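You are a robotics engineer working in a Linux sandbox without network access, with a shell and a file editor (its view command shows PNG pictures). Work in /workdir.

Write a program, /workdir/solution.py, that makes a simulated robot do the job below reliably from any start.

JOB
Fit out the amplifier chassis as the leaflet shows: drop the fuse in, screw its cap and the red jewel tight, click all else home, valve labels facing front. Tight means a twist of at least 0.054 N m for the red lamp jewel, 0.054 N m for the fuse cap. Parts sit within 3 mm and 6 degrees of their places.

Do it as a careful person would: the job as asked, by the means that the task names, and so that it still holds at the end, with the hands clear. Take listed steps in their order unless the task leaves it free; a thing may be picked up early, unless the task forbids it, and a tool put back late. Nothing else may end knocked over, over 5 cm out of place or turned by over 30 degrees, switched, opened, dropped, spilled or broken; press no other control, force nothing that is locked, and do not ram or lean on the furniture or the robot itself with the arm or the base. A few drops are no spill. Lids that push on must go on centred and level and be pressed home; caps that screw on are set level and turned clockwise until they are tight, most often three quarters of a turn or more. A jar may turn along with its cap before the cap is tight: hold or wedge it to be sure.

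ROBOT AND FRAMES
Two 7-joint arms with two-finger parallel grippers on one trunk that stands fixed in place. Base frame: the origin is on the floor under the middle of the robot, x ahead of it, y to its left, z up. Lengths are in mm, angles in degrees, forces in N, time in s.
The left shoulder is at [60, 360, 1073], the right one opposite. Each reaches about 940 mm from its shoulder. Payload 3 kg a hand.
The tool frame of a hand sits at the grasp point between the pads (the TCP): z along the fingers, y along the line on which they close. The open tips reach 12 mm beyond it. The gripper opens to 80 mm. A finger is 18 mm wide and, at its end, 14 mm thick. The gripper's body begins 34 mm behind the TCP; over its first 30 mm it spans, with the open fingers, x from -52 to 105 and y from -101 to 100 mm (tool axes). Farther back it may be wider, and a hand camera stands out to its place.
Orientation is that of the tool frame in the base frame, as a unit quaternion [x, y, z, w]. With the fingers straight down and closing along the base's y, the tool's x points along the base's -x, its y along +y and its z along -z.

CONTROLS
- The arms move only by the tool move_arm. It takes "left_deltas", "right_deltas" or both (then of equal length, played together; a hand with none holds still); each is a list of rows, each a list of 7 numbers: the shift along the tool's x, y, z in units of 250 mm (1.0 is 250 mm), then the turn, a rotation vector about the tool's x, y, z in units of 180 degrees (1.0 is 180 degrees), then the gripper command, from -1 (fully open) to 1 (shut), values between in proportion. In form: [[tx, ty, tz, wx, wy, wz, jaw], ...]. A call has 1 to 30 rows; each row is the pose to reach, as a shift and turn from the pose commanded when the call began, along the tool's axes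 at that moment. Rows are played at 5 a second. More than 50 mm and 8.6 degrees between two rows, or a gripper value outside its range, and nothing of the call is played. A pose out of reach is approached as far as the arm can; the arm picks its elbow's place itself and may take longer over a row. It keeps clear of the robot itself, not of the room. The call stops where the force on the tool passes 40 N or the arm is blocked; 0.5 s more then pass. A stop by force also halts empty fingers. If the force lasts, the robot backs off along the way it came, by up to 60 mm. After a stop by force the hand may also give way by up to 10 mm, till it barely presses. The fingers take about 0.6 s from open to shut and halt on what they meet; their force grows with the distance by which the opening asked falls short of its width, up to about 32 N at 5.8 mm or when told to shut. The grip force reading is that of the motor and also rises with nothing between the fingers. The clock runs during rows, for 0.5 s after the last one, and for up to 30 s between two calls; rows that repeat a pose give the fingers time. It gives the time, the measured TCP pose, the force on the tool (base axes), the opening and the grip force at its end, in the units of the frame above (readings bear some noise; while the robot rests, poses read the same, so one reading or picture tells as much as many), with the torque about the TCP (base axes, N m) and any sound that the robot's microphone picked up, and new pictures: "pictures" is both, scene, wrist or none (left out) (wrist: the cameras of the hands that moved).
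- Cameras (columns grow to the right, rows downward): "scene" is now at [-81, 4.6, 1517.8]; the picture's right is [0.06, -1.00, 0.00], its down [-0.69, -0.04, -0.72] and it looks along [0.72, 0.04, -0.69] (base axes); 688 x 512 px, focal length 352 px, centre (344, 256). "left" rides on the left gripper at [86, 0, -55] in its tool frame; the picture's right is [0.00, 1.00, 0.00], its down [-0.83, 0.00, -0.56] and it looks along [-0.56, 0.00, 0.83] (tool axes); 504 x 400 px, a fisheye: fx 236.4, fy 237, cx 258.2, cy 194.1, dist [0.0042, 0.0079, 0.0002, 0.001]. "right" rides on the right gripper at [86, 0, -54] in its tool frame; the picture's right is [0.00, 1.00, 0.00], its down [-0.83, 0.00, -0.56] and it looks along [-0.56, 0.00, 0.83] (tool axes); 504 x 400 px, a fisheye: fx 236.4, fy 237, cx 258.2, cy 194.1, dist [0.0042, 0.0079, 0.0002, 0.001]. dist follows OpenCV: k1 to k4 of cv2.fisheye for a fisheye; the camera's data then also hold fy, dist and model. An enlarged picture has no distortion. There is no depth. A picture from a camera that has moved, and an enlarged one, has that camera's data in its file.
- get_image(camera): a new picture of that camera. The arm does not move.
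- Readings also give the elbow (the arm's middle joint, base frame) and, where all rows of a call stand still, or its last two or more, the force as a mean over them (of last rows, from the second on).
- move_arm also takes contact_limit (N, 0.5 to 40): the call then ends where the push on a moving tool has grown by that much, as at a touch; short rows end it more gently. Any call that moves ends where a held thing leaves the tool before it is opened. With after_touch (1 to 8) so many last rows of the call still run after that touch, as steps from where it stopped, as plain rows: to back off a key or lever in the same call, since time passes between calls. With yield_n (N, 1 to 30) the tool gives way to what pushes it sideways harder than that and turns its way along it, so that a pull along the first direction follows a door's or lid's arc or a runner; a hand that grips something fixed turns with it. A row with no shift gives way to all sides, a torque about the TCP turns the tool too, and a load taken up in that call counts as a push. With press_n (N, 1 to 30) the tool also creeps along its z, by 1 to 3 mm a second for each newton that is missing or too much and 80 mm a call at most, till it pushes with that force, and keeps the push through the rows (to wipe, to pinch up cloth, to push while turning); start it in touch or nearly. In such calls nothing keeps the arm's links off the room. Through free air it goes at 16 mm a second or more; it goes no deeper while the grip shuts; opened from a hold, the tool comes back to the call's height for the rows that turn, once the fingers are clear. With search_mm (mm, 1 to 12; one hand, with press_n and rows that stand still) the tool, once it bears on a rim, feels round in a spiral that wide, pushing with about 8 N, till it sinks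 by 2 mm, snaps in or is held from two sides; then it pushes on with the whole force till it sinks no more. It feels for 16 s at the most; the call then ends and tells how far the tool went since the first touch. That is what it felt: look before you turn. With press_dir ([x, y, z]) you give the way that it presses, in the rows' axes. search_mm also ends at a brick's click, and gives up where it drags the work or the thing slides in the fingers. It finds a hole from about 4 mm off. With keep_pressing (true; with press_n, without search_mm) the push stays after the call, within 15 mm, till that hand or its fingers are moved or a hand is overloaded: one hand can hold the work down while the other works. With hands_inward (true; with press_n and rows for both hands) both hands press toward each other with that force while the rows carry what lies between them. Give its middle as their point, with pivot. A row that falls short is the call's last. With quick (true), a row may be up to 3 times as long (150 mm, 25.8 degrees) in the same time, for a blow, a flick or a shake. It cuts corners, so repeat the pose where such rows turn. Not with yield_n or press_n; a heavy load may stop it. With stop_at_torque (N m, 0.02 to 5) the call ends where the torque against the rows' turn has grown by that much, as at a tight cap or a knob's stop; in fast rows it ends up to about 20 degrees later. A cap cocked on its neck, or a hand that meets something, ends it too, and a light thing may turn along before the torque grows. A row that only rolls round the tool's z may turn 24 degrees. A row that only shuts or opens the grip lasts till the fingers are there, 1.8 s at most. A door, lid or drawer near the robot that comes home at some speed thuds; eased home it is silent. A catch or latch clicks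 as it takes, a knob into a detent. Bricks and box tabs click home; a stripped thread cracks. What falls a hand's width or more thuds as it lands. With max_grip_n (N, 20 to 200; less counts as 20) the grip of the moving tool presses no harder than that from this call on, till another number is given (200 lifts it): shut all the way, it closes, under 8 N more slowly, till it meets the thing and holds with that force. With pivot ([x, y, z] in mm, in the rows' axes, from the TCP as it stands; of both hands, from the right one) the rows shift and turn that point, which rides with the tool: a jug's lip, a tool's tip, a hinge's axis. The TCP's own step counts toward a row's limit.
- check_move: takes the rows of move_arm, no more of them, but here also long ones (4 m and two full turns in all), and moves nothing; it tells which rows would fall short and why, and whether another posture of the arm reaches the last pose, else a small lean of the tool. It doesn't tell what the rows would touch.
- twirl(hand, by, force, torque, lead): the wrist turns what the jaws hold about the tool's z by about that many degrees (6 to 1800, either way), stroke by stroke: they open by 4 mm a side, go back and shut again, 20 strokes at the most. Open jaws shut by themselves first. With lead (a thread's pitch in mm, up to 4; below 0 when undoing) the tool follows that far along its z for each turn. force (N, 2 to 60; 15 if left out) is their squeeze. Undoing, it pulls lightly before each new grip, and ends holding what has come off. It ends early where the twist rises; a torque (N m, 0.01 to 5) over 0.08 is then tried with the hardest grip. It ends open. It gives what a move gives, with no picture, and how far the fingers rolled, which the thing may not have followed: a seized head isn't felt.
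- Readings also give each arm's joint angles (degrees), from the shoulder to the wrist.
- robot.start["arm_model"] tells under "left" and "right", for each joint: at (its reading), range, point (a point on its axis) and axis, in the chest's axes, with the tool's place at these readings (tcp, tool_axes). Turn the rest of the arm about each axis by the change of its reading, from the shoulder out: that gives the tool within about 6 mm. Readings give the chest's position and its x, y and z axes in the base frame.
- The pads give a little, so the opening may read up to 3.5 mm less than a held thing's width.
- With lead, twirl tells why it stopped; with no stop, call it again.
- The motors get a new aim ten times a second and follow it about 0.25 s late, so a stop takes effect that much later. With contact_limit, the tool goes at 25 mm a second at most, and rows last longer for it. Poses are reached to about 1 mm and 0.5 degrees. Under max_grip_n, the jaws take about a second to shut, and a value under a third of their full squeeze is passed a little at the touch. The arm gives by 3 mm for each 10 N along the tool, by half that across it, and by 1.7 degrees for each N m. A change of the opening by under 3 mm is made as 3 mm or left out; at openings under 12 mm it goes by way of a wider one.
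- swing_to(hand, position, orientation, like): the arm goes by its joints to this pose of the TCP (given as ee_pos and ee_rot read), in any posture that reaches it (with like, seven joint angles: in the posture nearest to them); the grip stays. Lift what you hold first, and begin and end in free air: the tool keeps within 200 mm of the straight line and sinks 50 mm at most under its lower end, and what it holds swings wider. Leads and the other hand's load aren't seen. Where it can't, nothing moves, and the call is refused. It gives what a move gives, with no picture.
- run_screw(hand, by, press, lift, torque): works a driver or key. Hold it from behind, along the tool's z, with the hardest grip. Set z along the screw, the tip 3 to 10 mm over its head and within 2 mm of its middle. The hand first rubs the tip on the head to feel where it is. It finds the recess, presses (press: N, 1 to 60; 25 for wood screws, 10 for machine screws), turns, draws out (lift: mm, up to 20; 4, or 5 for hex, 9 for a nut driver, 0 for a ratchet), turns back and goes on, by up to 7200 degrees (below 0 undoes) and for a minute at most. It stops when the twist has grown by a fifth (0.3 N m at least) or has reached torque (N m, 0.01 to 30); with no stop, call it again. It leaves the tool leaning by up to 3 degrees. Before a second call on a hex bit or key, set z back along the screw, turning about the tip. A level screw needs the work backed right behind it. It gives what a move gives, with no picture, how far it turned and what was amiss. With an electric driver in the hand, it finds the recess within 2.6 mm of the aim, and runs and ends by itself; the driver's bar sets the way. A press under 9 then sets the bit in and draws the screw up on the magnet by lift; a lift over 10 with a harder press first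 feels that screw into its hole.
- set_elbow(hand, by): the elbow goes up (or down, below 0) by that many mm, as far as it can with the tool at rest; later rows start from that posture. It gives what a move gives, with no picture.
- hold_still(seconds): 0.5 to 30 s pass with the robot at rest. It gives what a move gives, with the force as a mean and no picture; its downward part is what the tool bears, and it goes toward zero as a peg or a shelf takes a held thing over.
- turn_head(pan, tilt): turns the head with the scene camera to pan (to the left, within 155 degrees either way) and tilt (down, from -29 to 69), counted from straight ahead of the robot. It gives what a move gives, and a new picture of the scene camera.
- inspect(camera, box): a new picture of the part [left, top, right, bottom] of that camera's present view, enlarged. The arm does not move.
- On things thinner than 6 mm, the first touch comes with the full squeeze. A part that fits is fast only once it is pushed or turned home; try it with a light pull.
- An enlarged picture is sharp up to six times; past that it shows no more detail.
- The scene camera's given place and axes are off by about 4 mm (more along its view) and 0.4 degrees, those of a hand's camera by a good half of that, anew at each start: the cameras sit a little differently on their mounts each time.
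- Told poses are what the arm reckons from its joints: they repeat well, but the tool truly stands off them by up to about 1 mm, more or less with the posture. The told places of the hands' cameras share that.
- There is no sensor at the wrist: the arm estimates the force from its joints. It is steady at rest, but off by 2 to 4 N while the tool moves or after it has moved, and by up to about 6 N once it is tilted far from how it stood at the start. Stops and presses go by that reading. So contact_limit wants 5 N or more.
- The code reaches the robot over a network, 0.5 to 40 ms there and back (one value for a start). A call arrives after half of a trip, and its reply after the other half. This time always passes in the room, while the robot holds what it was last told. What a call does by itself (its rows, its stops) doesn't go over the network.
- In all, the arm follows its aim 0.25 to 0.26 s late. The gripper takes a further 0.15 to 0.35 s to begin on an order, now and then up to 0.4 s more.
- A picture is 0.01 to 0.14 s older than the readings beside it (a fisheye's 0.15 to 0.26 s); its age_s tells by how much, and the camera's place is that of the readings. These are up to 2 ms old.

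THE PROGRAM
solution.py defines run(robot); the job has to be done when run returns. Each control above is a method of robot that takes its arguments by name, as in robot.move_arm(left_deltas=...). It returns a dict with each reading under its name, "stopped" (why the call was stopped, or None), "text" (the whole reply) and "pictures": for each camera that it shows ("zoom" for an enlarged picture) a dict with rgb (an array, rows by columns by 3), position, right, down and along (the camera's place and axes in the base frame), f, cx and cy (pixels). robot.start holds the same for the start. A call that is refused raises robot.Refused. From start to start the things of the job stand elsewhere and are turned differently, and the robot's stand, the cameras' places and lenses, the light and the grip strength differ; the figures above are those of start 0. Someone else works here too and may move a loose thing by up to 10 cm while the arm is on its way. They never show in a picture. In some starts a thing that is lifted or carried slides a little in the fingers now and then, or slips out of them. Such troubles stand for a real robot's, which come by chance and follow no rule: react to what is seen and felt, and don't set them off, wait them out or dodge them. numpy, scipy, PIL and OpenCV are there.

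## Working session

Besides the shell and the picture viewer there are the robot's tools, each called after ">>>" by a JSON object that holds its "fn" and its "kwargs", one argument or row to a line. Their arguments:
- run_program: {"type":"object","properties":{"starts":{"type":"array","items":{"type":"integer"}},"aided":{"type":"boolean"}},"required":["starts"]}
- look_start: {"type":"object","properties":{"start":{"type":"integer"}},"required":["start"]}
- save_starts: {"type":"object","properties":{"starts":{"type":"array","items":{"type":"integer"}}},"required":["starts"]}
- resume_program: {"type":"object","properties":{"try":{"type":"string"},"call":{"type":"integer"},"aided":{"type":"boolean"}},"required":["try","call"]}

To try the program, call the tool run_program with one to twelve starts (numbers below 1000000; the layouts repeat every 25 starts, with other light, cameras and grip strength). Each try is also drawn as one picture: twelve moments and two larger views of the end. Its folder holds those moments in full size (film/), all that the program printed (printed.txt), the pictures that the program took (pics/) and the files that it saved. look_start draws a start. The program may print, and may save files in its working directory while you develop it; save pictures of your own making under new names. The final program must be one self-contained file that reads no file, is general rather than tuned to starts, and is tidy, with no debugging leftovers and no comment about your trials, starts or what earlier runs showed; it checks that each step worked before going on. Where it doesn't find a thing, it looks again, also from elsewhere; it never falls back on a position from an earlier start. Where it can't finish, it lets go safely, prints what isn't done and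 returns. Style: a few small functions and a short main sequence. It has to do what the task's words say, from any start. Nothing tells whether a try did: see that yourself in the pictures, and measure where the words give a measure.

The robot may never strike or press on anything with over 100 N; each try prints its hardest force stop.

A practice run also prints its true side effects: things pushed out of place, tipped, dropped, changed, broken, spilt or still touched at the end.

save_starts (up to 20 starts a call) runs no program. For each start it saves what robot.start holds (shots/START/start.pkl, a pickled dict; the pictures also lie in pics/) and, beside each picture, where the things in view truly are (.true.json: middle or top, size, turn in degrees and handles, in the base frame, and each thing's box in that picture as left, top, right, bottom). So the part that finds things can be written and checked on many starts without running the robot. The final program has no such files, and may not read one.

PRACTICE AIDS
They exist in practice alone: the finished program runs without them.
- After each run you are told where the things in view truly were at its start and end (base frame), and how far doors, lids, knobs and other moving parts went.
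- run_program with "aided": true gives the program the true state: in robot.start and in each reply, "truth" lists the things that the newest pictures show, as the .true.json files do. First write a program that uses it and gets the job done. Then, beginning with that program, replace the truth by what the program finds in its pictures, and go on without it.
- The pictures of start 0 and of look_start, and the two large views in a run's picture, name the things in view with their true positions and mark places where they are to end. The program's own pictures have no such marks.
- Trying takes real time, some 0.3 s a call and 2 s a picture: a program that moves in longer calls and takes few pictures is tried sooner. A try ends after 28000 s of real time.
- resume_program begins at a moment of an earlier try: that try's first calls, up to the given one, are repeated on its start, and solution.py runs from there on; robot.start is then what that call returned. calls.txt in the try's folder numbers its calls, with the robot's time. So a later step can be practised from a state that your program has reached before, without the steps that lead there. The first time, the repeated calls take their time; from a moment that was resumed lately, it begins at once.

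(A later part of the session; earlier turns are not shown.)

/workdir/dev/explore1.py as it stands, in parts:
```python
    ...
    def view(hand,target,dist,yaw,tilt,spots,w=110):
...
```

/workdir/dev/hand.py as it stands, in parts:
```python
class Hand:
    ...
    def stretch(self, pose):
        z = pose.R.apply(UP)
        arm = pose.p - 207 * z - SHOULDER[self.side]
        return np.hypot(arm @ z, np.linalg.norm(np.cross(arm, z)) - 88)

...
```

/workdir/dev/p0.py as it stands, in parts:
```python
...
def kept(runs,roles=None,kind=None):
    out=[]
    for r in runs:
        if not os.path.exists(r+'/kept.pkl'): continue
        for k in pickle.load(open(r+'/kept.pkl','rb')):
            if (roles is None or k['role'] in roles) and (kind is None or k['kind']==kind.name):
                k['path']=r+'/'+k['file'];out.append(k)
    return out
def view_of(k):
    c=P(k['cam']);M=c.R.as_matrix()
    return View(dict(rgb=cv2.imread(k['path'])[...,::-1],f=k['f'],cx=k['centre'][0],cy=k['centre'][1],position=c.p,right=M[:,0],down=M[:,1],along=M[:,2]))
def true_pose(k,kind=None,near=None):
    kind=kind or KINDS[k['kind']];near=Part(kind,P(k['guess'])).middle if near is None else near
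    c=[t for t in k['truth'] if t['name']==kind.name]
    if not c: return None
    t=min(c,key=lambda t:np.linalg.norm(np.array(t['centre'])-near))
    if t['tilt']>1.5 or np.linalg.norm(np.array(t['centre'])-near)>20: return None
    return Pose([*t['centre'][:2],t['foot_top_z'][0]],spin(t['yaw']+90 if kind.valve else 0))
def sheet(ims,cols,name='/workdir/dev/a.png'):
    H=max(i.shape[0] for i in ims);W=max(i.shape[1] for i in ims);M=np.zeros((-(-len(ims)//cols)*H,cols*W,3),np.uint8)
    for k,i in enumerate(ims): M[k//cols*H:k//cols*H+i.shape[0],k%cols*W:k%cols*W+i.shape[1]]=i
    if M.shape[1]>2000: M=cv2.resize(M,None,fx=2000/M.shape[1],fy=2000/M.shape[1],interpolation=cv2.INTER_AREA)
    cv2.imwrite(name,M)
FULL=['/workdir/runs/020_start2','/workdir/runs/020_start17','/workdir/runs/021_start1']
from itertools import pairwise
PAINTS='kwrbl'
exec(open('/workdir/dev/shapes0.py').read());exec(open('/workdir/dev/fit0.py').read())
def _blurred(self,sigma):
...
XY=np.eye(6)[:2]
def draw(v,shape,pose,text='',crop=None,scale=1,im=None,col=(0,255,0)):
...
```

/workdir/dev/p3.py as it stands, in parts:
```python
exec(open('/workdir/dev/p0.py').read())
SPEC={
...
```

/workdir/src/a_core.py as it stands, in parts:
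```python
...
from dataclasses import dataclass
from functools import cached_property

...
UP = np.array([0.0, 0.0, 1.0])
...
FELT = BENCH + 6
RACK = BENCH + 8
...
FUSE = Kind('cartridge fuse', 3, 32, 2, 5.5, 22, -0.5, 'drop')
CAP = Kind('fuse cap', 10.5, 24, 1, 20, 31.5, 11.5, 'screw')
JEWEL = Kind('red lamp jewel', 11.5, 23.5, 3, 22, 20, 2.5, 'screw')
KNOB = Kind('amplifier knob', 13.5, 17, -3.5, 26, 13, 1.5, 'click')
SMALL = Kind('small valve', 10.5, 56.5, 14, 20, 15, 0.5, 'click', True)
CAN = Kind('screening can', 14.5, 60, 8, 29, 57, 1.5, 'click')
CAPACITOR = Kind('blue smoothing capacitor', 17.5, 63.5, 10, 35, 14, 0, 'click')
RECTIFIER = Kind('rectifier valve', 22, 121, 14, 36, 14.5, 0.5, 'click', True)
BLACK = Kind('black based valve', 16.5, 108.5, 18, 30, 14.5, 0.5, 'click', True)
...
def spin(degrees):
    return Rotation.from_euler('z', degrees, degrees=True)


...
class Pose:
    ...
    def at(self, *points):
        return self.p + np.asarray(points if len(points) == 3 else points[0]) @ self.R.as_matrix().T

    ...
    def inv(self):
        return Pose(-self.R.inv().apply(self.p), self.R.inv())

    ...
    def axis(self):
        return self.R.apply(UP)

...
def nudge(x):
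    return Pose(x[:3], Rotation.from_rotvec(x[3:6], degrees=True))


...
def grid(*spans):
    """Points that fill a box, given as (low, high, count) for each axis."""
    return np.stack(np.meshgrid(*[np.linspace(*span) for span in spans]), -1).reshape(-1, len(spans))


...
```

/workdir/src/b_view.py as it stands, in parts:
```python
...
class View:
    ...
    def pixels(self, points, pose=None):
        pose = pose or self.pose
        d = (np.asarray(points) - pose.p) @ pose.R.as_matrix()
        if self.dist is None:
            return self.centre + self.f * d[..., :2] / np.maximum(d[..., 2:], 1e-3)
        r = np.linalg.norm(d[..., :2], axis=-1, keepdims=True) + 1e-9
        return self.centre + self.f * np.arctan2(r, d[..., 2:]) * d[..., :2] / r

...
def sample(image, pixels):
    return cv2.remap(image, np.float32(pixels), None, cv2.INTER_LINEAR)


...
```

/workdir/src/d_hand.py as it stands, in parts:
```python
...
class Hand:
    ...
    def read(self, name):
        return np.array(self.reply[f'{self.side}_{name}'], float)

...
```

View /workdir/dev/a.png

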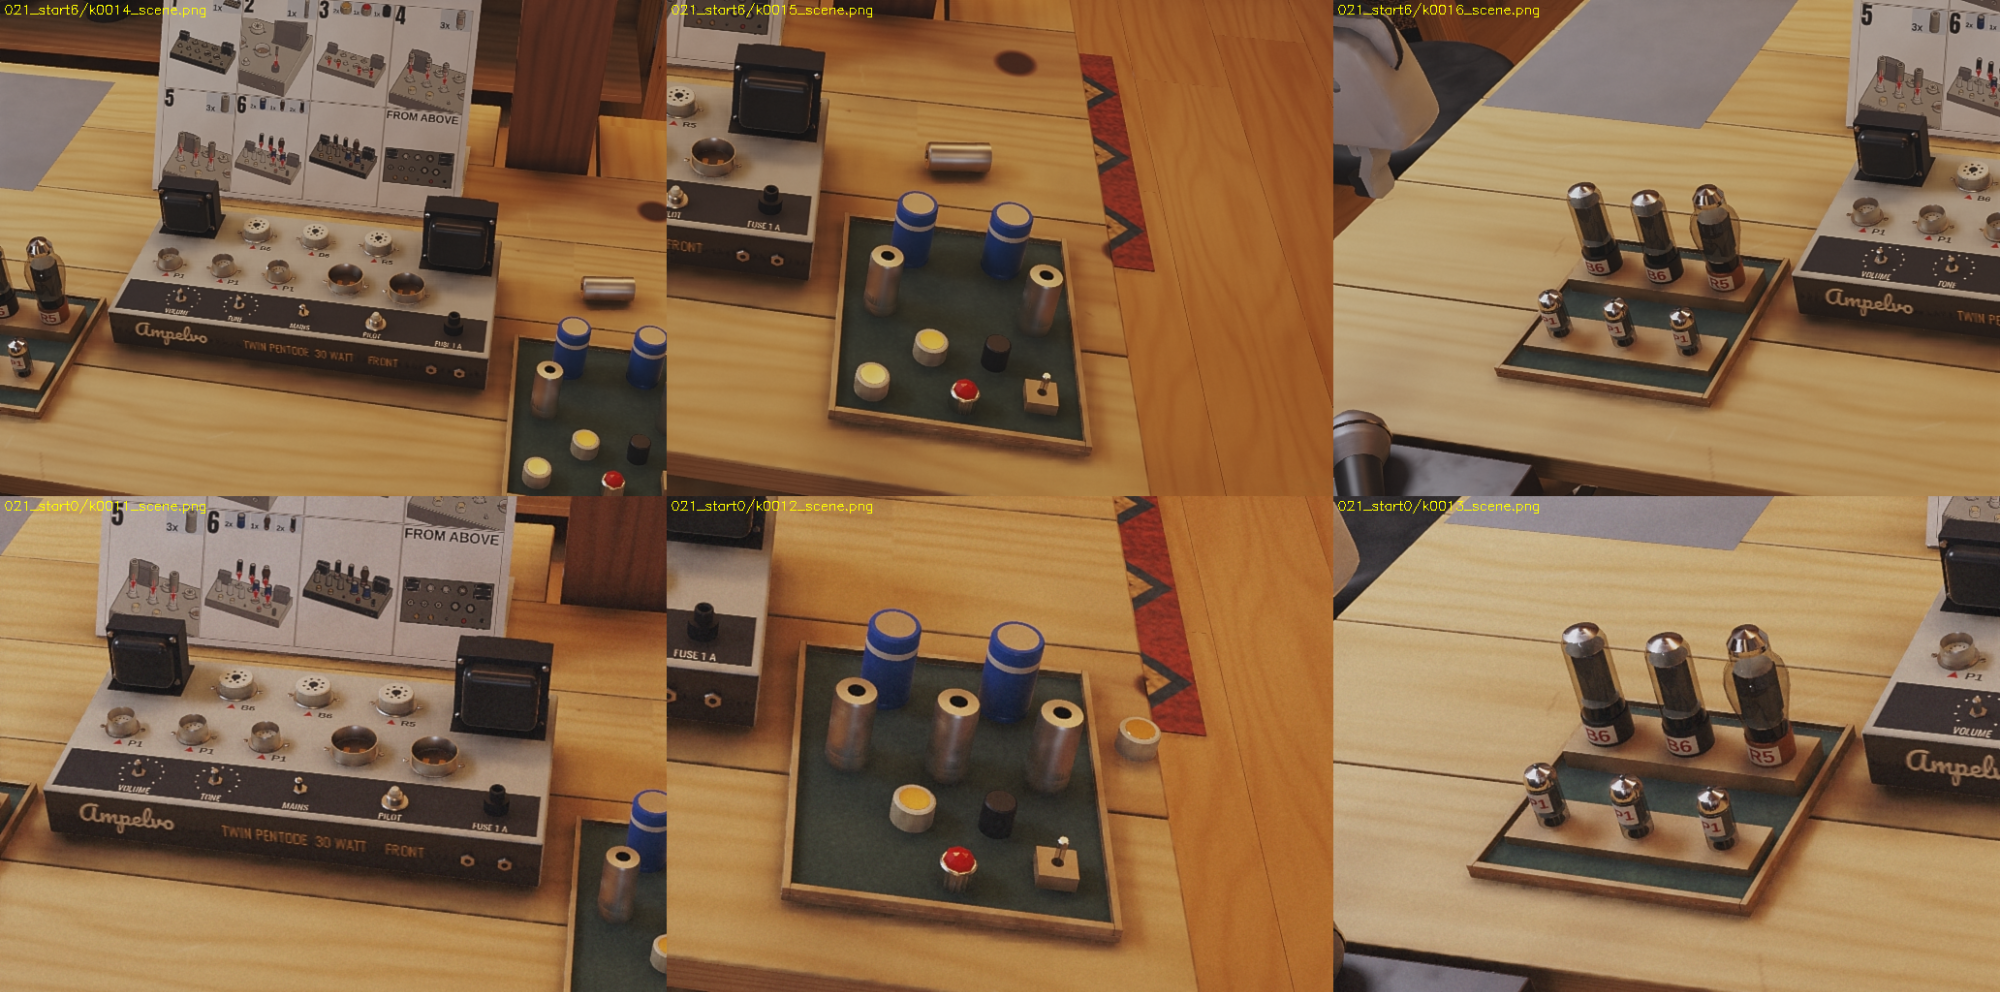

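```bash
cd /workdir; sed -i 's/^from functools import cached_property/from functools import cached_property\nfrom itertools import pairwise/' src/a_core.py
cat > src/c_shapes.py <<'EOF'


# ---------------------------------------------------------------- what things look like

PAINTS = 'kwrb'  # black, white, red, blue; of the other letters g is glass, the rest are bare metals


@dataclass(eq=False)
class Shape:
    """An edge is (point, direction, the normals of its two sides, whether it shows as a line).
    A patch is (point, normal, index of its paint)."""
    edges: np.ndarray
    patches: np.ndarray

    def __add__(self, other):
        return Shape(np.r_[self.edges, other.edges], np.r_[self.patches, other.patches])


def rows(*columns):
    """Joins vectors and, last, a number into rows."""
    *vectors, number = columns
    vectors = [v.reshape(-1, 3) for v in np.broadcast_arrays(*vectors)]
    return np.c_[np.hstack(vectors), np.full(len(vectors[0]), number)]


def lathe(paints, *profile, y=0, arc=(0, 360)):
    """A round body from its profile of (radius, height), with a letter for the paint of each stretch."""
    step = 10 if profile[0][0] > 4 else 30
    angles = np.arange(*arc, step) + step / 2

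    def ring(radius, height, turn=0):
        return spin(angles[:, None] + turn).apply([radius, 0, height])

    profile = np.array(profile, float)
    runs = np.diff(profile, axis=0)
    normals = runs[[0, *range(len(runs)), -1], ::-1] * [1, -1]
    edges, patches = [], [np.empty((0, 7))]
    for k, (corner, below, above) in enumerate(zip(profile, 'g' + paints, paints + 'g')):
        if corner[0]:
            sides = ring(*normals[k]), ring(*normals[k + 1])
            edges.append(rows(ring(*corner) + [0, y, 0], ring(1, 0, 90), *sides, below != above))
    for corner, run, normal, paint in zip(profile, runs, normals[1:], paints):
        count = int(np.hypot(*run) / 2.5) + 1
        for share in (np.arange(count) + 0.5) / count:
            points = ring(*(corner + share * run)) + [0, y, 0]
            edges.append(rows(points, ring(*run), ring(*normal, -step / 2), ring(*normal, step / 2), False))
            if paint in PAINTS:
                patches.append(rows(points, ring(*normal), PAINTS.index(paint))[::3])
    return Shape(np.vstack(edges), np.vstack(patches))


def strokes(*corners, normal=UP, step=2.5):
    """Lines drawn through corners on a face."""
    edges = [rows(np.linspace(a, b, int(np.linalg.norm(b - a) / step) + 3)[1:-1], b - a, normal, normal, True)
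             for a, b in pairwise(np.array(corners, float))]
    return Shape(np.vstack(edges), np.empty((0, 7)))


def frame(x, y, z, step=2.5):
    return strokes((x, y, z), (-x, y, z), (-x, -y, z), (x, -y, z), (x, y, z), step=step)


def label(radius, low, high, half):
    shape = lathe('w', (radius, low), (radius, high), arc=(130, 230))
    for side in spin([[180 - half], [180 + half]]).apply([1, 0, 0]):
        shape += strokes(radius * side + low * UP, radius * side + high * UP, normal=side, step=1.5)
    return shape


def screws(apart, height):
    return lathe('m', (2.3, height), (0, height), y=apart) + lathe('m', (2.3, height), (0, height), y=-apart)


LABELS = {SMALL: label(9.9, 20.7, 37, 48), RECTIFIER: label(16.4, 17.8, 33.6, 55), BLACK: label(16.2, 16, 31.8, 53)}
SHAPES = {
    FUSE: lathe('gmn', (2.8, 12), (2.8, 25.4), (2.8, 31.7), (0, 31.9)),
    CAP: lathe('kkm', (10.4, 0.5), (10.3, 22.8), (8.9, 24.3), (0, 24.3)),
    JEWEL: lathe('mnrrr', (11.6, 0.5), (10.8, 14.6), (9.7, 16.7), (8.2, 19.9), (4.7, 23.5), (0, 24.5)),
    KNOB: lathe('wnm', (13.3, 0), (13.1, 16), (9.6, 17.4), (0, 17.4)),
    CAN: lathe('mnk', (14.9, 1), (13.3, 59.6), (5.8, 59.8), (0, 59.8)),
    CAPACITOR: lathe('bmbbbm', (17.5, 1.5), (17.5, 46.1), (17.5, 51), (17.5, 60.7), (16.3, 63.3), (13.4, 63.3), (0, 63.3)),
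    SMALL: lathe('g', (10.6, 14), (10.2, 40)) + lathe('mn', (8.4, 39.8), (8.6, 50.7), (0, 55)) + LABELS[SMALL],
    RECTIFIER: lathe('r', (15.2, 13), (15.9, 38.3)) + lathe('mn', (14.5, 112.3), (9.1, 121.6), (0, 124.5))
    + lathe('gggg', (17, 45), (19.2, 63.5), (22, 76.1), (20.8, 85.7), (17.1, 100.3))
    + lathe('km', (14, 48.5), (12.7, 92.5), (0, 92.5)) + LABELS[RECTIFIER],
    BLACK: lathe('k', (15.7, 14.7), (16.8, 33.7)) + lathe('g', (15, 39.7), (14.4, 94))
    + lathe('m', (11.8, 104.4), (0, 109)) + lathe('m', (13.3, 92.6), (0, 92.6))
    + lathe('g', (10.3, 50.4), (10.1, 82.7)) + LABELS[BLACK]}
BLOCK = frame(12, 12, 12) + lathe('k', (3.7, 12), (2.8, 12))
TRAY = frame(111.5, 94, 0, 6) + frame(117.5, 100, 0, 6)
EOF
cat > src/c_fit.py <<'EOF'


def facing(normals, points, eye):
    """The cosine at which faces are seen."""
    sight = eye - points
    return (normals * sight).sum(1) / np.linalg.norm(normals, axis=1) / np.linalg.norm(sight, axis=1)


def outline(view, shape, pose):
    """The edges of a posed shape that show in a view: their points, and their normals in the picture."""
    points, directions, one, other = np.split(shape.edges[:, :12], 4, axis=1)
    eye = pose.inv().at(view.pose.p)
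    one, other = facing(one, points, eye), facing(other, points, eye)
    shown = (one * other < 0) | (shape.edges[:, 12] > 0) & (np.maximum(one, other) > 0.1)
    points, directions = points[shown], directions[shown]
    run = (view.pixels(pose.at(points + directions / 100)) - view.pixels(pose.at(points))) @ [1j, -1]
    return pose.at(points), run / abs(run)


def edge_scores(view, shape, pose, nudges, blur):
    """How well the edges agree with the picture after each nudge (shift, and turn about the pose's origin)."""
    points, normals = outline(view, shape, pose)
    moved = points + nudges[:, None, :3] + np.cross(np.radians(nudges[:, None, 3:]), points - pose.p)
    found = sample(view.blurred(blur * view.f / np.linalg.norm(pose.p - view.pose.p)), view.pixels(moved))
    return (found * np.c_[(normals ** 2).real, (normals ** 2).imag]).sum(2).mean(1)


def refine(view, shape, pose, freedoms, first=1.6):
    """Fits a pose along some freedoms (rows of a nudge), in ever finer steps."""
    freedoms = np.array(freedoms, float)
    steps = grid(*[(-2, 2, 5)] * len(freedoms)) @ freedoms
    for size in first * 0.5 ** np.arange(np.log2(first / 0.1)):
        scores = edge_scores(view, shape, pose, steps * size, size / 2)
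        best = steps[scores.argmax()] * size
        pose = Pose(pose.p + best[:3], nudge(best).R * pose.R)
    return pose, scores.max()
EOF
python3 - <<'EOF'
s=open('/workdir/dev/p0.py').read()
s=s.replace("""from itertools import pairwise
PAINTS='kwrbl'
exec(open('/workdir/dev/shapes0.py').read());exec(open('/workdir/dev/fit0.py').read())""","exec(open('/workdir/src/c_shapes.py').read());exec(open('/workdir/src/c_fit.py').read())")
open('/workdir/dev/p0.py','w').write(s)
EOF
cat > dev/q1.py <<'EOF'
exec(open('/workdir/dev/p0.py').read())
ims=[]
for kind,sh in SHAPES.items():
    for role in('pick','held','done'):
        items=[(view_of(k),true_pose(k)) for k in kept(FULL,[role],kind)];items=[i for i in items if i[1]]
        if not items: continue
        r=[(v,p,*refine(v,sh,p,XY)) for v,p in items];o=np.array([f.p-p.p for v,p,f,s in r])[:,:2]
        print(kind.name[:14],role,o.mean(0),o.std(0),'score',np.round([s for *_,s in r],2).min(),np.round([s for *_,s in r],2).max())
        v,p,f,s=r[0];ims.append(draw(v,sh,f,f'{role} {s:.2f}',220,2))
sheet(ims,9)
EOF
python3 dev/q1.py
```

```text
cartridge fuse pick [-0.   0.6] [1.1 0.5] score 0.33 0.35
cartridge fuse held [ 0.5 -0. ] [0.7 0.4] score 0.34 0.47
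cartridge fuse done [0.3 0.6] [0.2 0.3] score 0.24 0.26
fuse cap pick [0.  0.5] [0.3 0.3] score 0.68 0.74
fuse cap held [0.1 0.3] [0.1 0.4] score 0.44 0.55
fuse cap done [ 0.2 -0. ] [0.2 0.5] score 0.42 0.58
red lamp jewel pick [0.1 0.5] [0.3 0.4] score 0.37 0.41
red lamp jewel held [-0.1 -0.3] [0.5 0.3] score 0.33 0.38
red lamp jewel done [-0.   0.2] [0.4 0.5] score 0.41 0.51
amplifier knob pick [0.3 0.3] [0.4 0.7] score 0.55 0.86
amplifier knob held [-0.2  0.2] [0.4 0.8] score 0.39 0.47
amplifier knob done [0.  0.4] [0.3 0.7] score 0.5 0.72
screening can pick [0.2 0.2] [0.6 0.5] score 0.4 0.49
screening can held [0.2 0.6] [0.7 0.6] score 0.41 0.56
screening can done [0.1 0.5] [0.5 0.4] score 0.41 0.49
blue smoothing pick [-0.6 -0. ] [0.4 0.8] score 0.62 0.77
blue smoothing held [ 0.3 -0.3] [0.6 0.5] score 0.49 0.67
blue smoothing done [ 0.1 -0.2] [0.2 0.3] score 0.59 0.67
small valve pick [-0.1  0.6] [0.5 0.4] score 0.43 0.51
small valve held [0.4 0.3] [0.5 0.5] score 0.33 0.56
small valve done [-0.3  0.4] [0.1 0.4] score 0.37 0.43
rectifier valv pick [-0.3  0.3] [0.4 0.2] score 0.33 0.35
rectifier valv held [-0.1  0.3] [0.1 0.6] score 0.42 0.45
rectifier valv done [0.5 0.7] [0.1 0.9] score 0.3 0.31
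black based va pick [-0.1  0.4] [0.5 0.5] score 0.39 0.46
black based va held [-0.2  0.4] [0.4 0.5] score 0.44 0.48
black based va done [0.2 0.6] [0.4 0.6] score 0.38 0.5
```

View /workdir/dev/a.png

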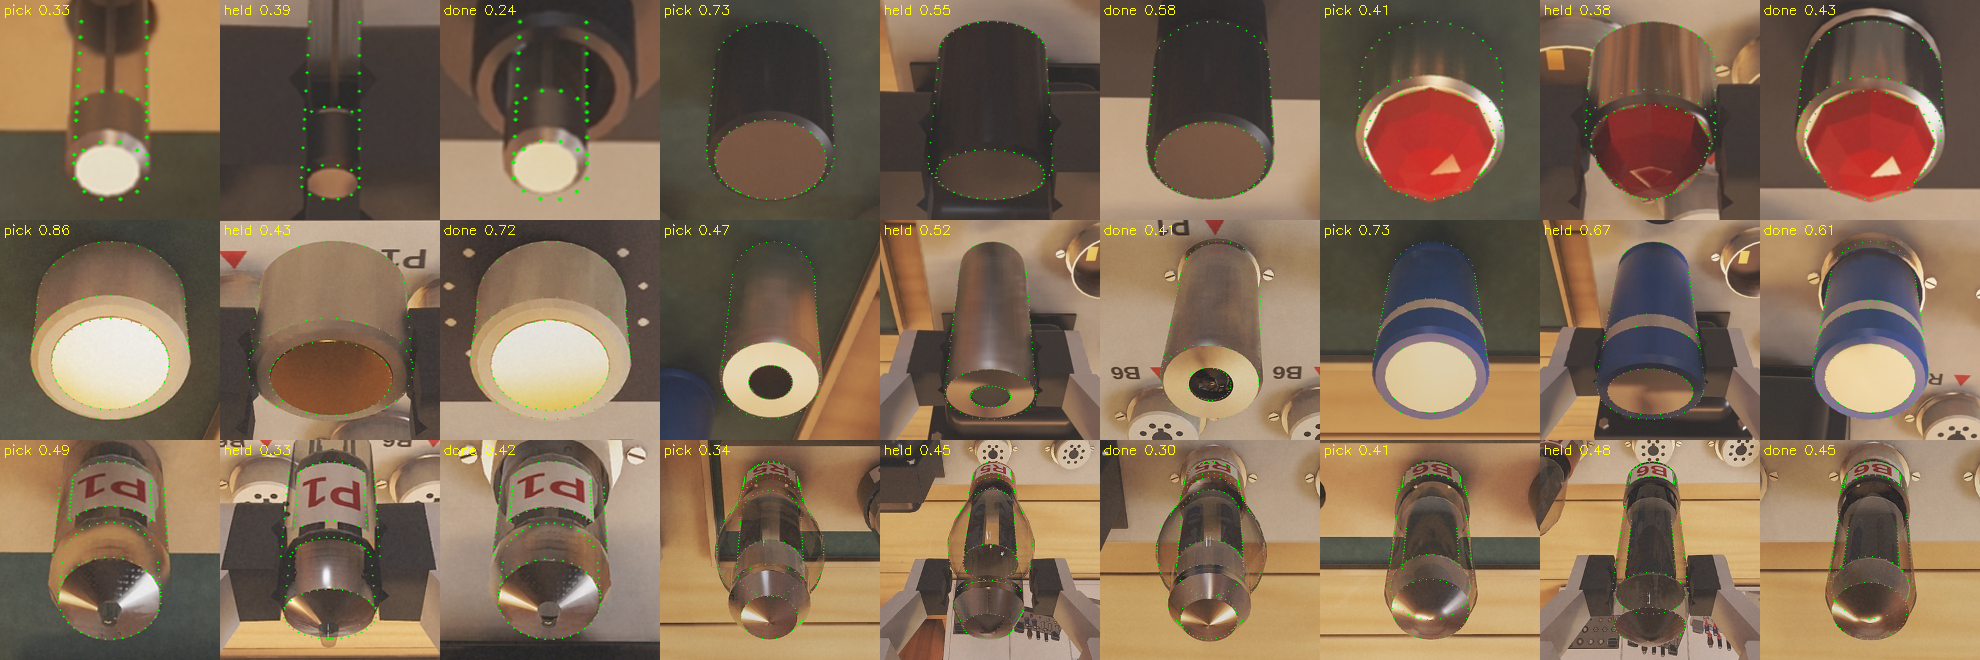

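```bash
cd /workdir; ls src; python3 - <<'EOF'
s=open('/workdir/src/c_shapes.py').read()
s=s.replace("lathe('gmn', (2.8, 12), (2.8, 25.4), (2.8, 31.7), (0, 31.9))","lathe('gmmn', (2.8, 12), (2.8, 25.4), (2.8, 31.3), (2.2, 31.9), (0, 31.9))")
s=s.replace("step = 10 if profile[0][0] > 4 else 30","step = 10 if profile[0][0] > 2.5 else 30")
open('/workdir/src/c_shapes.py','w').write(s)
EOF
cat > dev/q2.py <<'EOF'
exec(open('/workdir/dev/p0.py').read())
RUNS=sorted(glob.glob('/workdir/runs/02[01]_*'))
# colours at true poses in scene zooms and wrist pictures
for r in RUNS:
    K=kept([r],['scene','full'])
    print(r.split('/')[-1],[(k['role'],k['n'],len(k['truth'])) for k in K])
k=kept([RUNS[0]],['scene'])[1]
for t in k['truth']: print(t)
EOF
python3 dev/q2.py | cut -c1-330
```

```text
a_core.py
b_view.py
c_fit.py
c_shapes.py
d_hand.py
f_job.py
020_start17 [('scene', 13, 16), ('scene', 14, 16), ('scene', 15, 16), ('scene', 244, 16), ('scene', 245, 16), ('scene', 246, 16)]
020_start2 [('scene', 12, 16), ('scene', 13, 16), ('scene', 14, 16), ('scene', 676, 16), ('scene', 677, 16), ('scene', 678, 16)]
021_start0 [('full', 10, 16), ('scene', 11, 16), ('scene', 12, 16), ('scene', 13, 16)]
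021_start1 [('full', 13, 16), ('scene', 14, 16), ('scene', 15, 16), ('scene', 16, 16), ('full', 606, 16), ('scene', 607, 16), ('scene', 608, 16), ('scene', 609, 16)]
021_start12 [('full', 11, 16), ('scene', 12, 16)]
021_start13 [('full', 13, 16), ('scene', 14, 16), ('scene', 15, 16), ('scene', 16, 16)]
021_start16 [('full', 12, 16), ('scene', 13, 16), ('scene', 14, 16), ('scene', 15, 16)]
021_start18 [('full', 13, 16), ('scene', 14, 16), ('scene', 15, 16), ('scene', 16, 16)]
021_start3 [('full', 12, 16), ('scene', 13, 16), ('scene', 14, 16), ('scene', 15, 16)]
021_start5 [('full', 10, 16), ('scene', 11, 16), ('scene', 12, 16), ('scene', 13, 16)]
021_start6 [('full', 13, 16), ('scene', 14, 16), ('scene', 15, 16), ('scene', 16, 16)]
021_start9 [('full', 10, 16), ('scene', 11, 16), ('scene', 12, 16), ('scene', 13, 16)]
{'name': 'cartridge fuse', 'centre': [738.0, -237.0, 762.0], 'size': [6.0, 6.0, 32.0], 'yaw': -89.0, 'tilt': 0, 'foot_top_z': [746.0, 778.0]}
{'name': 'small valve', 'centre': [741.0, 579.0, 776.0], 'size': [21.0, 20.0, 56.0], 'yaw': -94.0, 'tilt': 0, 'foot_top_z': [748.0, 804.0]}
{'name': 'small valve', 'centre': [736.0, 517.0, 776.0], 'size': [21.0, 20.0, 56.0], 'yaw': -94.0, 'tilt': 0, 'foot_top_z': [748.0, 804.0]}
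{'name': 'small valve', 'centre': [731.0, 455.0, 776.0], 'size': [21.0, 20.0, 56.0], 'yaw': -94.0, 'tilt': 0, 'foot_top_z': [748.0, 804.0]}
{'name': 'black based valve', 'centre': [826.0, 572.0, 802.0], 'size': [33.0, 32.0, 108.0], 'yaw': -94.0, 'tilt': 0, 'foot_top_z': [748.0, 856.0]}
{'name': 'black based valve', 'centre': [821.0, 511.0, 802.0], 'size': [33.0, 32.0, 108.0], 'yaw': -94.0, 'tilt': 0, 'foot_top_z': [748.0, 856.0]}
{'name': 'rectifier valve', 'centre': [816.0, 449.0, 808.0], 'size': [44.0, 43.0, 121.0], 'yaw': -94.0, 'tilt': 0, 'foot_top_z': [748.0, 869.0]}
{'name': 'screening can', 'centre': [819.0, -108.0, 776.0], 'size': [29.0, 29.0, 60.0], 'yaw': -89.0, 'tilt': 0, 'foot_top_z': [746.0, 806.0]}
{'name': 'screening can', 'centre': [820.0, -172.0, 776.0], 'size': [29.0, 29.0, 60.0], 'yaw': -89.0, 'tilt': 0, 'foot_top_z': [746.0, 806.0]}
{'name': 'screening can', 'centre': [821.0, -236.0, 776.0], 'size': [29.0, 29.0, 60.0], 'yaw': -89.0, 'tilt': 0, 'foot_top_z': [746.0, 806.0]}
{'name': 'blue smoothing capacitor', 'centre': [887.0, -132.0, 777.0], 'size': [35.0, 35.0, 63.0], 'yaw': -89.0, 'tilt': 0, 'foot_top_z': [746.0, 809.0]}
{'name': 'blue smoothing capacitor', 'centre': [888.0, -212.0, 777.0], 'size': [35.0, 35.0, 63.0], 'yaw': -89.0, 'tilt': 0, 'foot_top_z': [746.0, 809.0]}
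{'name': 'amplifier knob', 'centre': [726.0, -105.0, 754.0], 'size': [27.0, 27.0, 17.0], 'yaw': -89.0, 'tilt': 0, 'foot_top_z': [746.0, 763.0]}
{'name': 'amplifier knob', 'centre': [772.0, -151.0, 754.0], 'size': [27.0, 27.0, 17.0], 'yaw': -89.0, 'tilt': 0, 'foot_top_z': [746.0, 763.0]}
{'name': 'red lamp jewel', 'centre': [724.0, -177.0, 758.0], 'size': [23.0, 23.0, 24.0], 'yaw': -89.0, 'tilt': 0, 'foot_top_z': [746.0, 769.0]}
{'name': 'fuse cap', 'centre': [772.0, -203.0, 758.0], 'size': [21.0, 21.0, 24.0], 'yaw': -89.0, 'tilt': 0, 'foot_top_z': [746.0, 770.0]}
```

```bash
cd /workdir; cat > dev/q3.py <<'EOF'
exec(open('/workdir/dev/p0.py').read())
import time
RUNS=sorted(glob.glob('/workdir/runs/02[01]_*'))
def search(view, shape, pose, half, step=2.5):
    """The best places near a pose, one for each tile, best first."""
    tile = np.c_[grid(*[(-8 * step, 8 * step, 17)] * 2), np.zeros((289, 4))]
    count = int(half / step / 16 + 0.45)
    found = []
    for shift in grid(*[(-count, count, 2 * count + 1)] * 2, (0, 0, 1)) * 16 * step:
        u,v=view.pixels(pose.p+shift)
        if 0<u<view.rgb.shape[1] and 0<v<view.rgb.shape[0]:
            scores = edge_scores(view, shape, pose + shift, tile, step / 2)
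            found.append((scores.max(), pose + shift + tile[scores.argmax(), :3]))
    return sorted(found, key=lambda f: -f[0])
res={k:[] for k in SHAPES}
for r in RUNS:
    K=kept([r],['scene'])[:3]
    if len(K)<3: continue
    for k,valve in((K[1],False),(K[2],True)):
        v=view_of(k)
        c=v.pose.p+v.pose.axis*(750-v.pose.p[2])/v.pose.axis[2]
        for kind,sh in SHAPES.items():
            if kind.valve!=valve: continue
            if kind is FUSE: sh=sh+BLOCK
            T=np.array([t['centre'][:2] for t in k['truth'] if t['name']==kind.name and t['tilt']<10])
            t0=time.time()
            f=search(v,sh,Pose([*c[:2],RACK if valve else FELT]),300)[:12]
            f=[refine(v,sh,p,XY,.8) for s,p in f]
            good=[max([s for p,s in f if np.linalg.norm(p.p[:2]-t)<18] or [0]) for t in T]
            bad=[(s,p.p) for p,s in f if np.linalg.norm(p.p[:2]-T,axis=1).min()>25]
            b=max(bad,key=lambda b:b[0]) if bad else (0,np.zeros(3))
            near=min(k['truth'],key=lambda t:np.linalg.norm(t['centre'][:2]-b[1][:2]))
            res[kind].append(f"{min(good):.2f}/{b[0]:.2f}"+(near['name'][:4] if np.linalg.norm(near['centre'][:2]-b[1][:2])<50 else ''))
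for k,v in res.items(): print(k.name[:10],' '.join(v))
print(time.time()-t0)
EOF
time python3 dev/q3.py
```

```text
cartridge  0.00/0.20 0.00/0.21 0.00/0.21 0.00/0.24 0.00/0.19 0.00/0.22 0.00/0.21 0.00/0.18 0.00/0.19 0.00/0.23 0.00/0.19
fuse cap 0.00/0.37ampl 0.00/0.39ampl 0.00/0.38ampl 0.00/0.44ampl 0.00/0.32blue 0.00/0.39ampl 0.69/0.42ampl 0.00/0.33scre 0.00/0.25 0.00/0.44ampl 0.00/0.24
red lamp j 0.00/0.44ampl 0.00/0.44ampl 0.00/0.40ampl 0.45/0.42ampl 0.00/0.38blue 0.00/0.46ampl 0.43/0.43ampl 0.00/0.38blue 0.00/0.33 0.00/0.38blue 0.00/0.30
amplifier  0.00/0.32blue 0.00/0.29 0.00/0.28blue 0.00/0.35scre 0.00/0.30blue 0.00/0.31 0.64/0.34blue 0.00/0.26 0.00/0.29 0.61/0.33blue 0.00/0.24
screening  0.00/0.23scre 0.00/0.23 0.00/0.22 0.00/0.30 0.00/0.24 0.00/0.26 0.00/0.23 0.00/0.22 0.00/0.22 0.00/0.23 0.00/0.22
blue smoot 0.00/0.25 0.00/0.25 0.00/0.19 0.00/0.27 0.00/0.23 0.00/0.28 0.56/0.22 0.00/0.25 0.00/0.22 0.00/0.23 0.00/0.20
small valv 0.00/0.28 0.00/0.27 0.00/0.26 0.00/0.26 0.00/0.25 0.00/0.27 0.00/0.27 0.00/0.27 0.00/0.28 0.00/0.25 0.00/0.22
rectifier  0.43/0.15 0.43/0.17 0.00/0.10smal 0.00/0.11 0.39/0.13rect 0.40/0.17 0.00/0.11 0.41/0.14 0.43/0.15 0.00/0.14rect 0.44/0.14
black base 0.00/0.32rect 0.00/0.31rect 0.00/0.14rect 0.00/0.14 0.00/0.30rect 0.00/0.33rect 0.00/0.14 0.00/0.32rect 0.00/0.30rect 0.00/0.23rect 0.00/0.32rect
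0.3352177143096924
real	0m29.186s
user	0m29.201s
sys	0m0.116s
```

```bash
cd /workdir; cat > dev/q4.py <<'EOF'
exec(open('/workdir/dev/q3.py').read().split('res={')[0])
ims=[]
for r in RUNS[:6]:
    K=kept([r],['scene'])[:3]
    if len(K)<3: continue
    k=K[1];v=view_of(k);im=None
    c=v.pose.p+v.pose.axis*(750-v.pose.p[2])/v.pose.axis[2]
    for kind in (CAPACITOR,CAP,KNOB):
        T=np.array([t['centre'][:2] for t in k['truth'] if t['name']==kind.name and t['tilt']<10])
        f=search(v,SHAPES[kind],Pose([*c[:2],FELT]),300)[:3]
        print(r[-8:],kind.name[:8],[(round(s,2),min([p.p[:2]-t for t in T],key=np.linalg.norm)) for s,p in f])
        for s,p in f[:len(T)]: im=draw(v,SHAPES[kind],p,im=im)
    ims.append(im)
sheet(ims[:3],3)
EOF
python3 dev/q4.py | sed 's/np.float64//g;s/array//g'
```

```text
_start17 blue smo [((0.21), ([-44.8,  82.3])), ((0.21), ([-94.8,  82.3])), ((0.2), ([-47.3,  82.3]))]
_start17 fuse cap [((0.4), ([-47.3, 105.8])), ((0.34), ([95.2, 98.3])), ((0.32), ([-52.3, 100.8]))]
_start17 amplifie [((0.6), ([3.7, 5.3])), ((0.36), ([105.2,  41.3])), ((0.27), ([135.2, 133.8]))]
0_start2 blue smo [((0.25), ([169.6, 211.4])), ((0.21), ([-0.4, 83.9])), ((0.21), ([-2.9, 83.9]))]
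0_start2 fuse cap [((0.43), ([-42.9, 102.9])), ((0.26), ([-47.9,  97.9])), ((0.24), ([102.1, 180.4]))]
0_start2 amplifie [((0.59), ([7.1, 2.4])), ((0.25), ([354.6, 225.9])), ((0.24), ([172.1, 135.9]))]
1_start0 blue smo [((0.51), ([-1.4,  2.4])), ((0.5), ([-1.4,  2.4])), ((0.23), ([-23.9, 104.9]))]
1_start0 fuse cap [((0.44), ([-3.9, 54.9])), ((0.3), ([88.6, 97.4])), ((0.26), ([168.6,  72.4]))]
1_start0 amplifie [((0.6), ([-1.4,  0.4])), ((0.37), ([98.6, 40.4])), ((0.34), ([96.1, 40.4]))]
1_start1 blue smo [((0.42), ([-9. ,  3.3])), ((0.42), ([-9. ,  3.3])), ((0.42), ([-9. ,  3.3]))]
1_start1 fuse cap [((0.41), ([-10.5,  59.8])), ((0.38), ([-13. ,  59.8])), ((0.35), ([79.5, 99.8]))]
1_start1 amplifie [((0.58), ([-9. ,  5.3])), ((0.39), ([86. , 42.8])), ((0.31), ([161. ,  20.3]))]
_start13 blue smo [((0.22), ([200.2,  76.5])), ((0.21), ([-72.3,  24. ])), ((0.2), ([ -9.8, 106.5]))]
_start13 fuse cap [((0.33), ([88.7, 92. ])), ((0.25), ([341.2, 262. ])), ((0.25), ([158.7, 172. ]))]
_start13 amplifie [((0.36), ([95.2, 35. ])), ((0.27), ([352.7, 212.5])), ((0.24), ([165.2, 122.5]))]
```

View /workdir/dev/a.png

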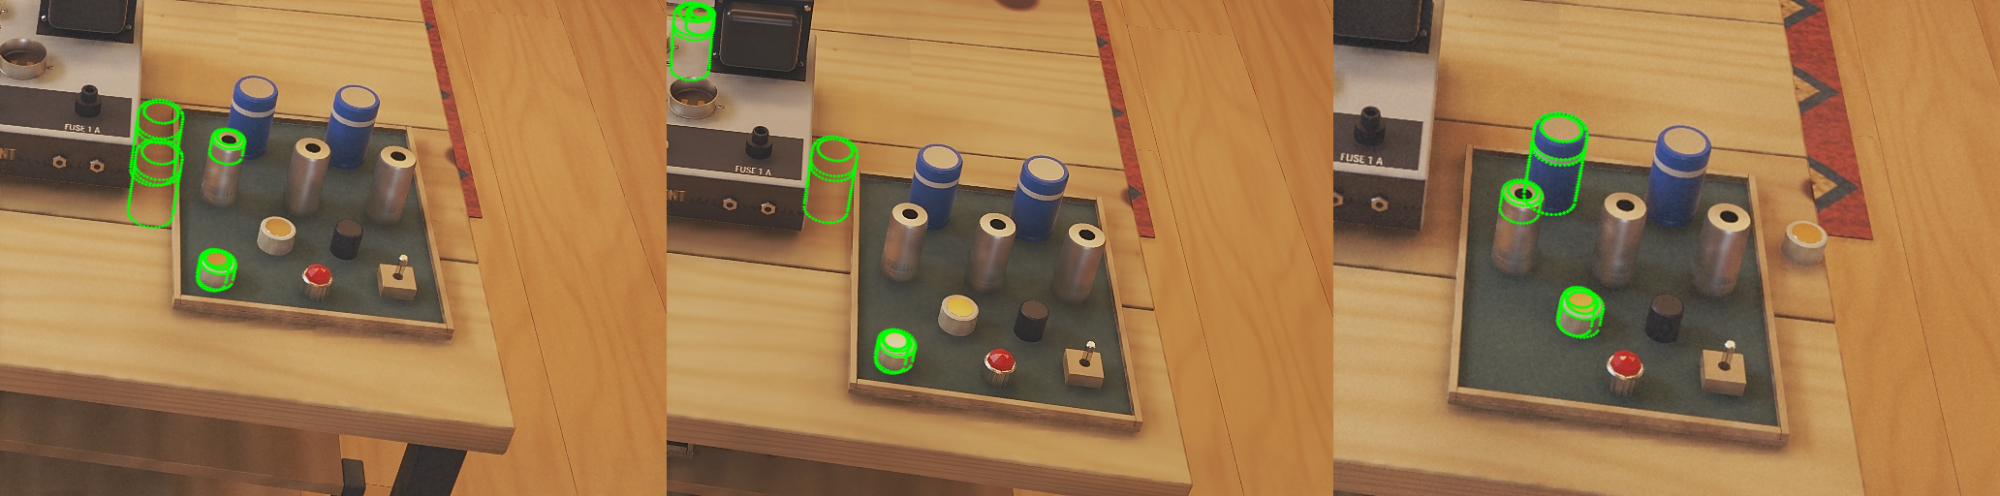

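```bash
cd /workdir; sed -i "s/c=v.pose.p+v.pose.axis\*(750-v.pose.p\[2\])\/v.pose.axis\[2\]/d=v.pose.R.apply([*(np.array([344,256])-v.centre)\/v.f,1]);c=v.pose.p+d*(750-v.pose.p[2])\/d[2]/; s/\[:12\]/[:16]/" dev/q3.py; time python3 dev/q3.py
```

```text
cartridge  0.60/0.20 0.63/0.21 0.58/0.21 0.62/0.24 0.62/0.20blue 0.59/0.20 0.63/0.21 0.62/0.18 0.59/0.20 0.61/0.19 0.61/0.19
fuse cap 0.64/0.37ampl 0.72/0.40ampl 0.61/0.38ampl 0.75/0.44ampl 0.70/0.41ampl 0.65/0.41ampl 0.69/0.42ampl 0.70/0.41ampl 0.65/0.38ampl 0.59/0.44ampl 0.69/0.39ampl
red lamp j 0.42/0.44ampl 0.45/0.44ampl 0.42/0.40ampl 0.45/0.42ampl 0.43/0.38ampl 0.43/0.46ampl 0.43/0.43ampl 0.43/0.39blue 0.42/0.42ampl 0.44/0.38blue 0.40/0.41blue
amplifier  0.69/0.32blue 0.67/0.33blue 0.54/0.29blue 0.56/0.37scre 0.61/0.31blue 0.66/0.34blue 0.64/0.34blue 0.62/0.34blue 0.66/0.32blue 0.61/0.33blue 0.67/0.28blue
screening  0.54/0.22 0.59/0.25blue 0.58/0.23blue 0.59/0.28 0.58/0.26blue 0.55/0.26 0.60/0.26blue 0.58/0.25blue 0.56/0.22blue 0.60/0.25blue 0.59/0.23blue
blue smoot 0.52/0.25 0.52/0.25 0.53/0.20scre 0.53/0.27 0.50/0.23 0.52/0.28 0.56/0.22 0.50/0.25 0.53/0.22 0.50/0.23 0.52/0.21
small valv 0.33/0.28 0.35/0.28 0.39/0.26 0.32/0.26 0.26/0.28 0.26/0.28 0.36/0.27 0.36/0.27 0.35/0.28 0.34/0.28blac 0.40/0.27
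rectifier  0.43/0.18blac 0.43/0.19blac 0.42/0.20blac 0.45/0.20blac 0.39/0.18blac 0.40/0.18blac 0.43/0.20blac 0.41/0.19blac 0.43/0.21blac 0.40/0.20blac 0.44/0.19blac
black base 0.41/0.32rect 0.42/0.31rect 0.41/0.31rect 0.47/0.34rect 0.40/0.30rect 0.39/0.33rect 0.43/0.35rect 0.40/0.32rect 0.41/0.32rect 0.40/0.32rect 0.45/0.32rect
0.835810661315918
real	1m10.026s
user	1m9.910s
sys	0m0.168s
```

```bash
cd /workdir; cat > dev/q5.py <<'EOF'
exec(open('/workdir/dev/q3.py').read().split('res={')[0])
ims=[];kind=SMALL;sh=SHAPES[kind]
YAW=np.array([[1,0,0,0,0,0],[0,1,0,0,0,0],[0,0,0,0,0,5]])
for r in RUNS[2:9]:
    K=kept([r],['scene'])[:3]
    if len(K)<3: continue
    k=K[2];v=view_of(k)
    for t in [t for t in k['truth'] if t['name']==kind.name]:
        s,p=search(v,sh,Pose([*t['centre'][:2],RACK]),10)[0]
        p2,s2=refine(v,sh,p,YAW,.8)
        ims.append(draw(v,sh,p2,f'{s:.2f} {s2:.2f} {p2.yaw-t["yaw"]-90:.0f}',220,6))
sheet(ims,9)
EOF
python3 dev/q5.py
```

```text
(no output)
```

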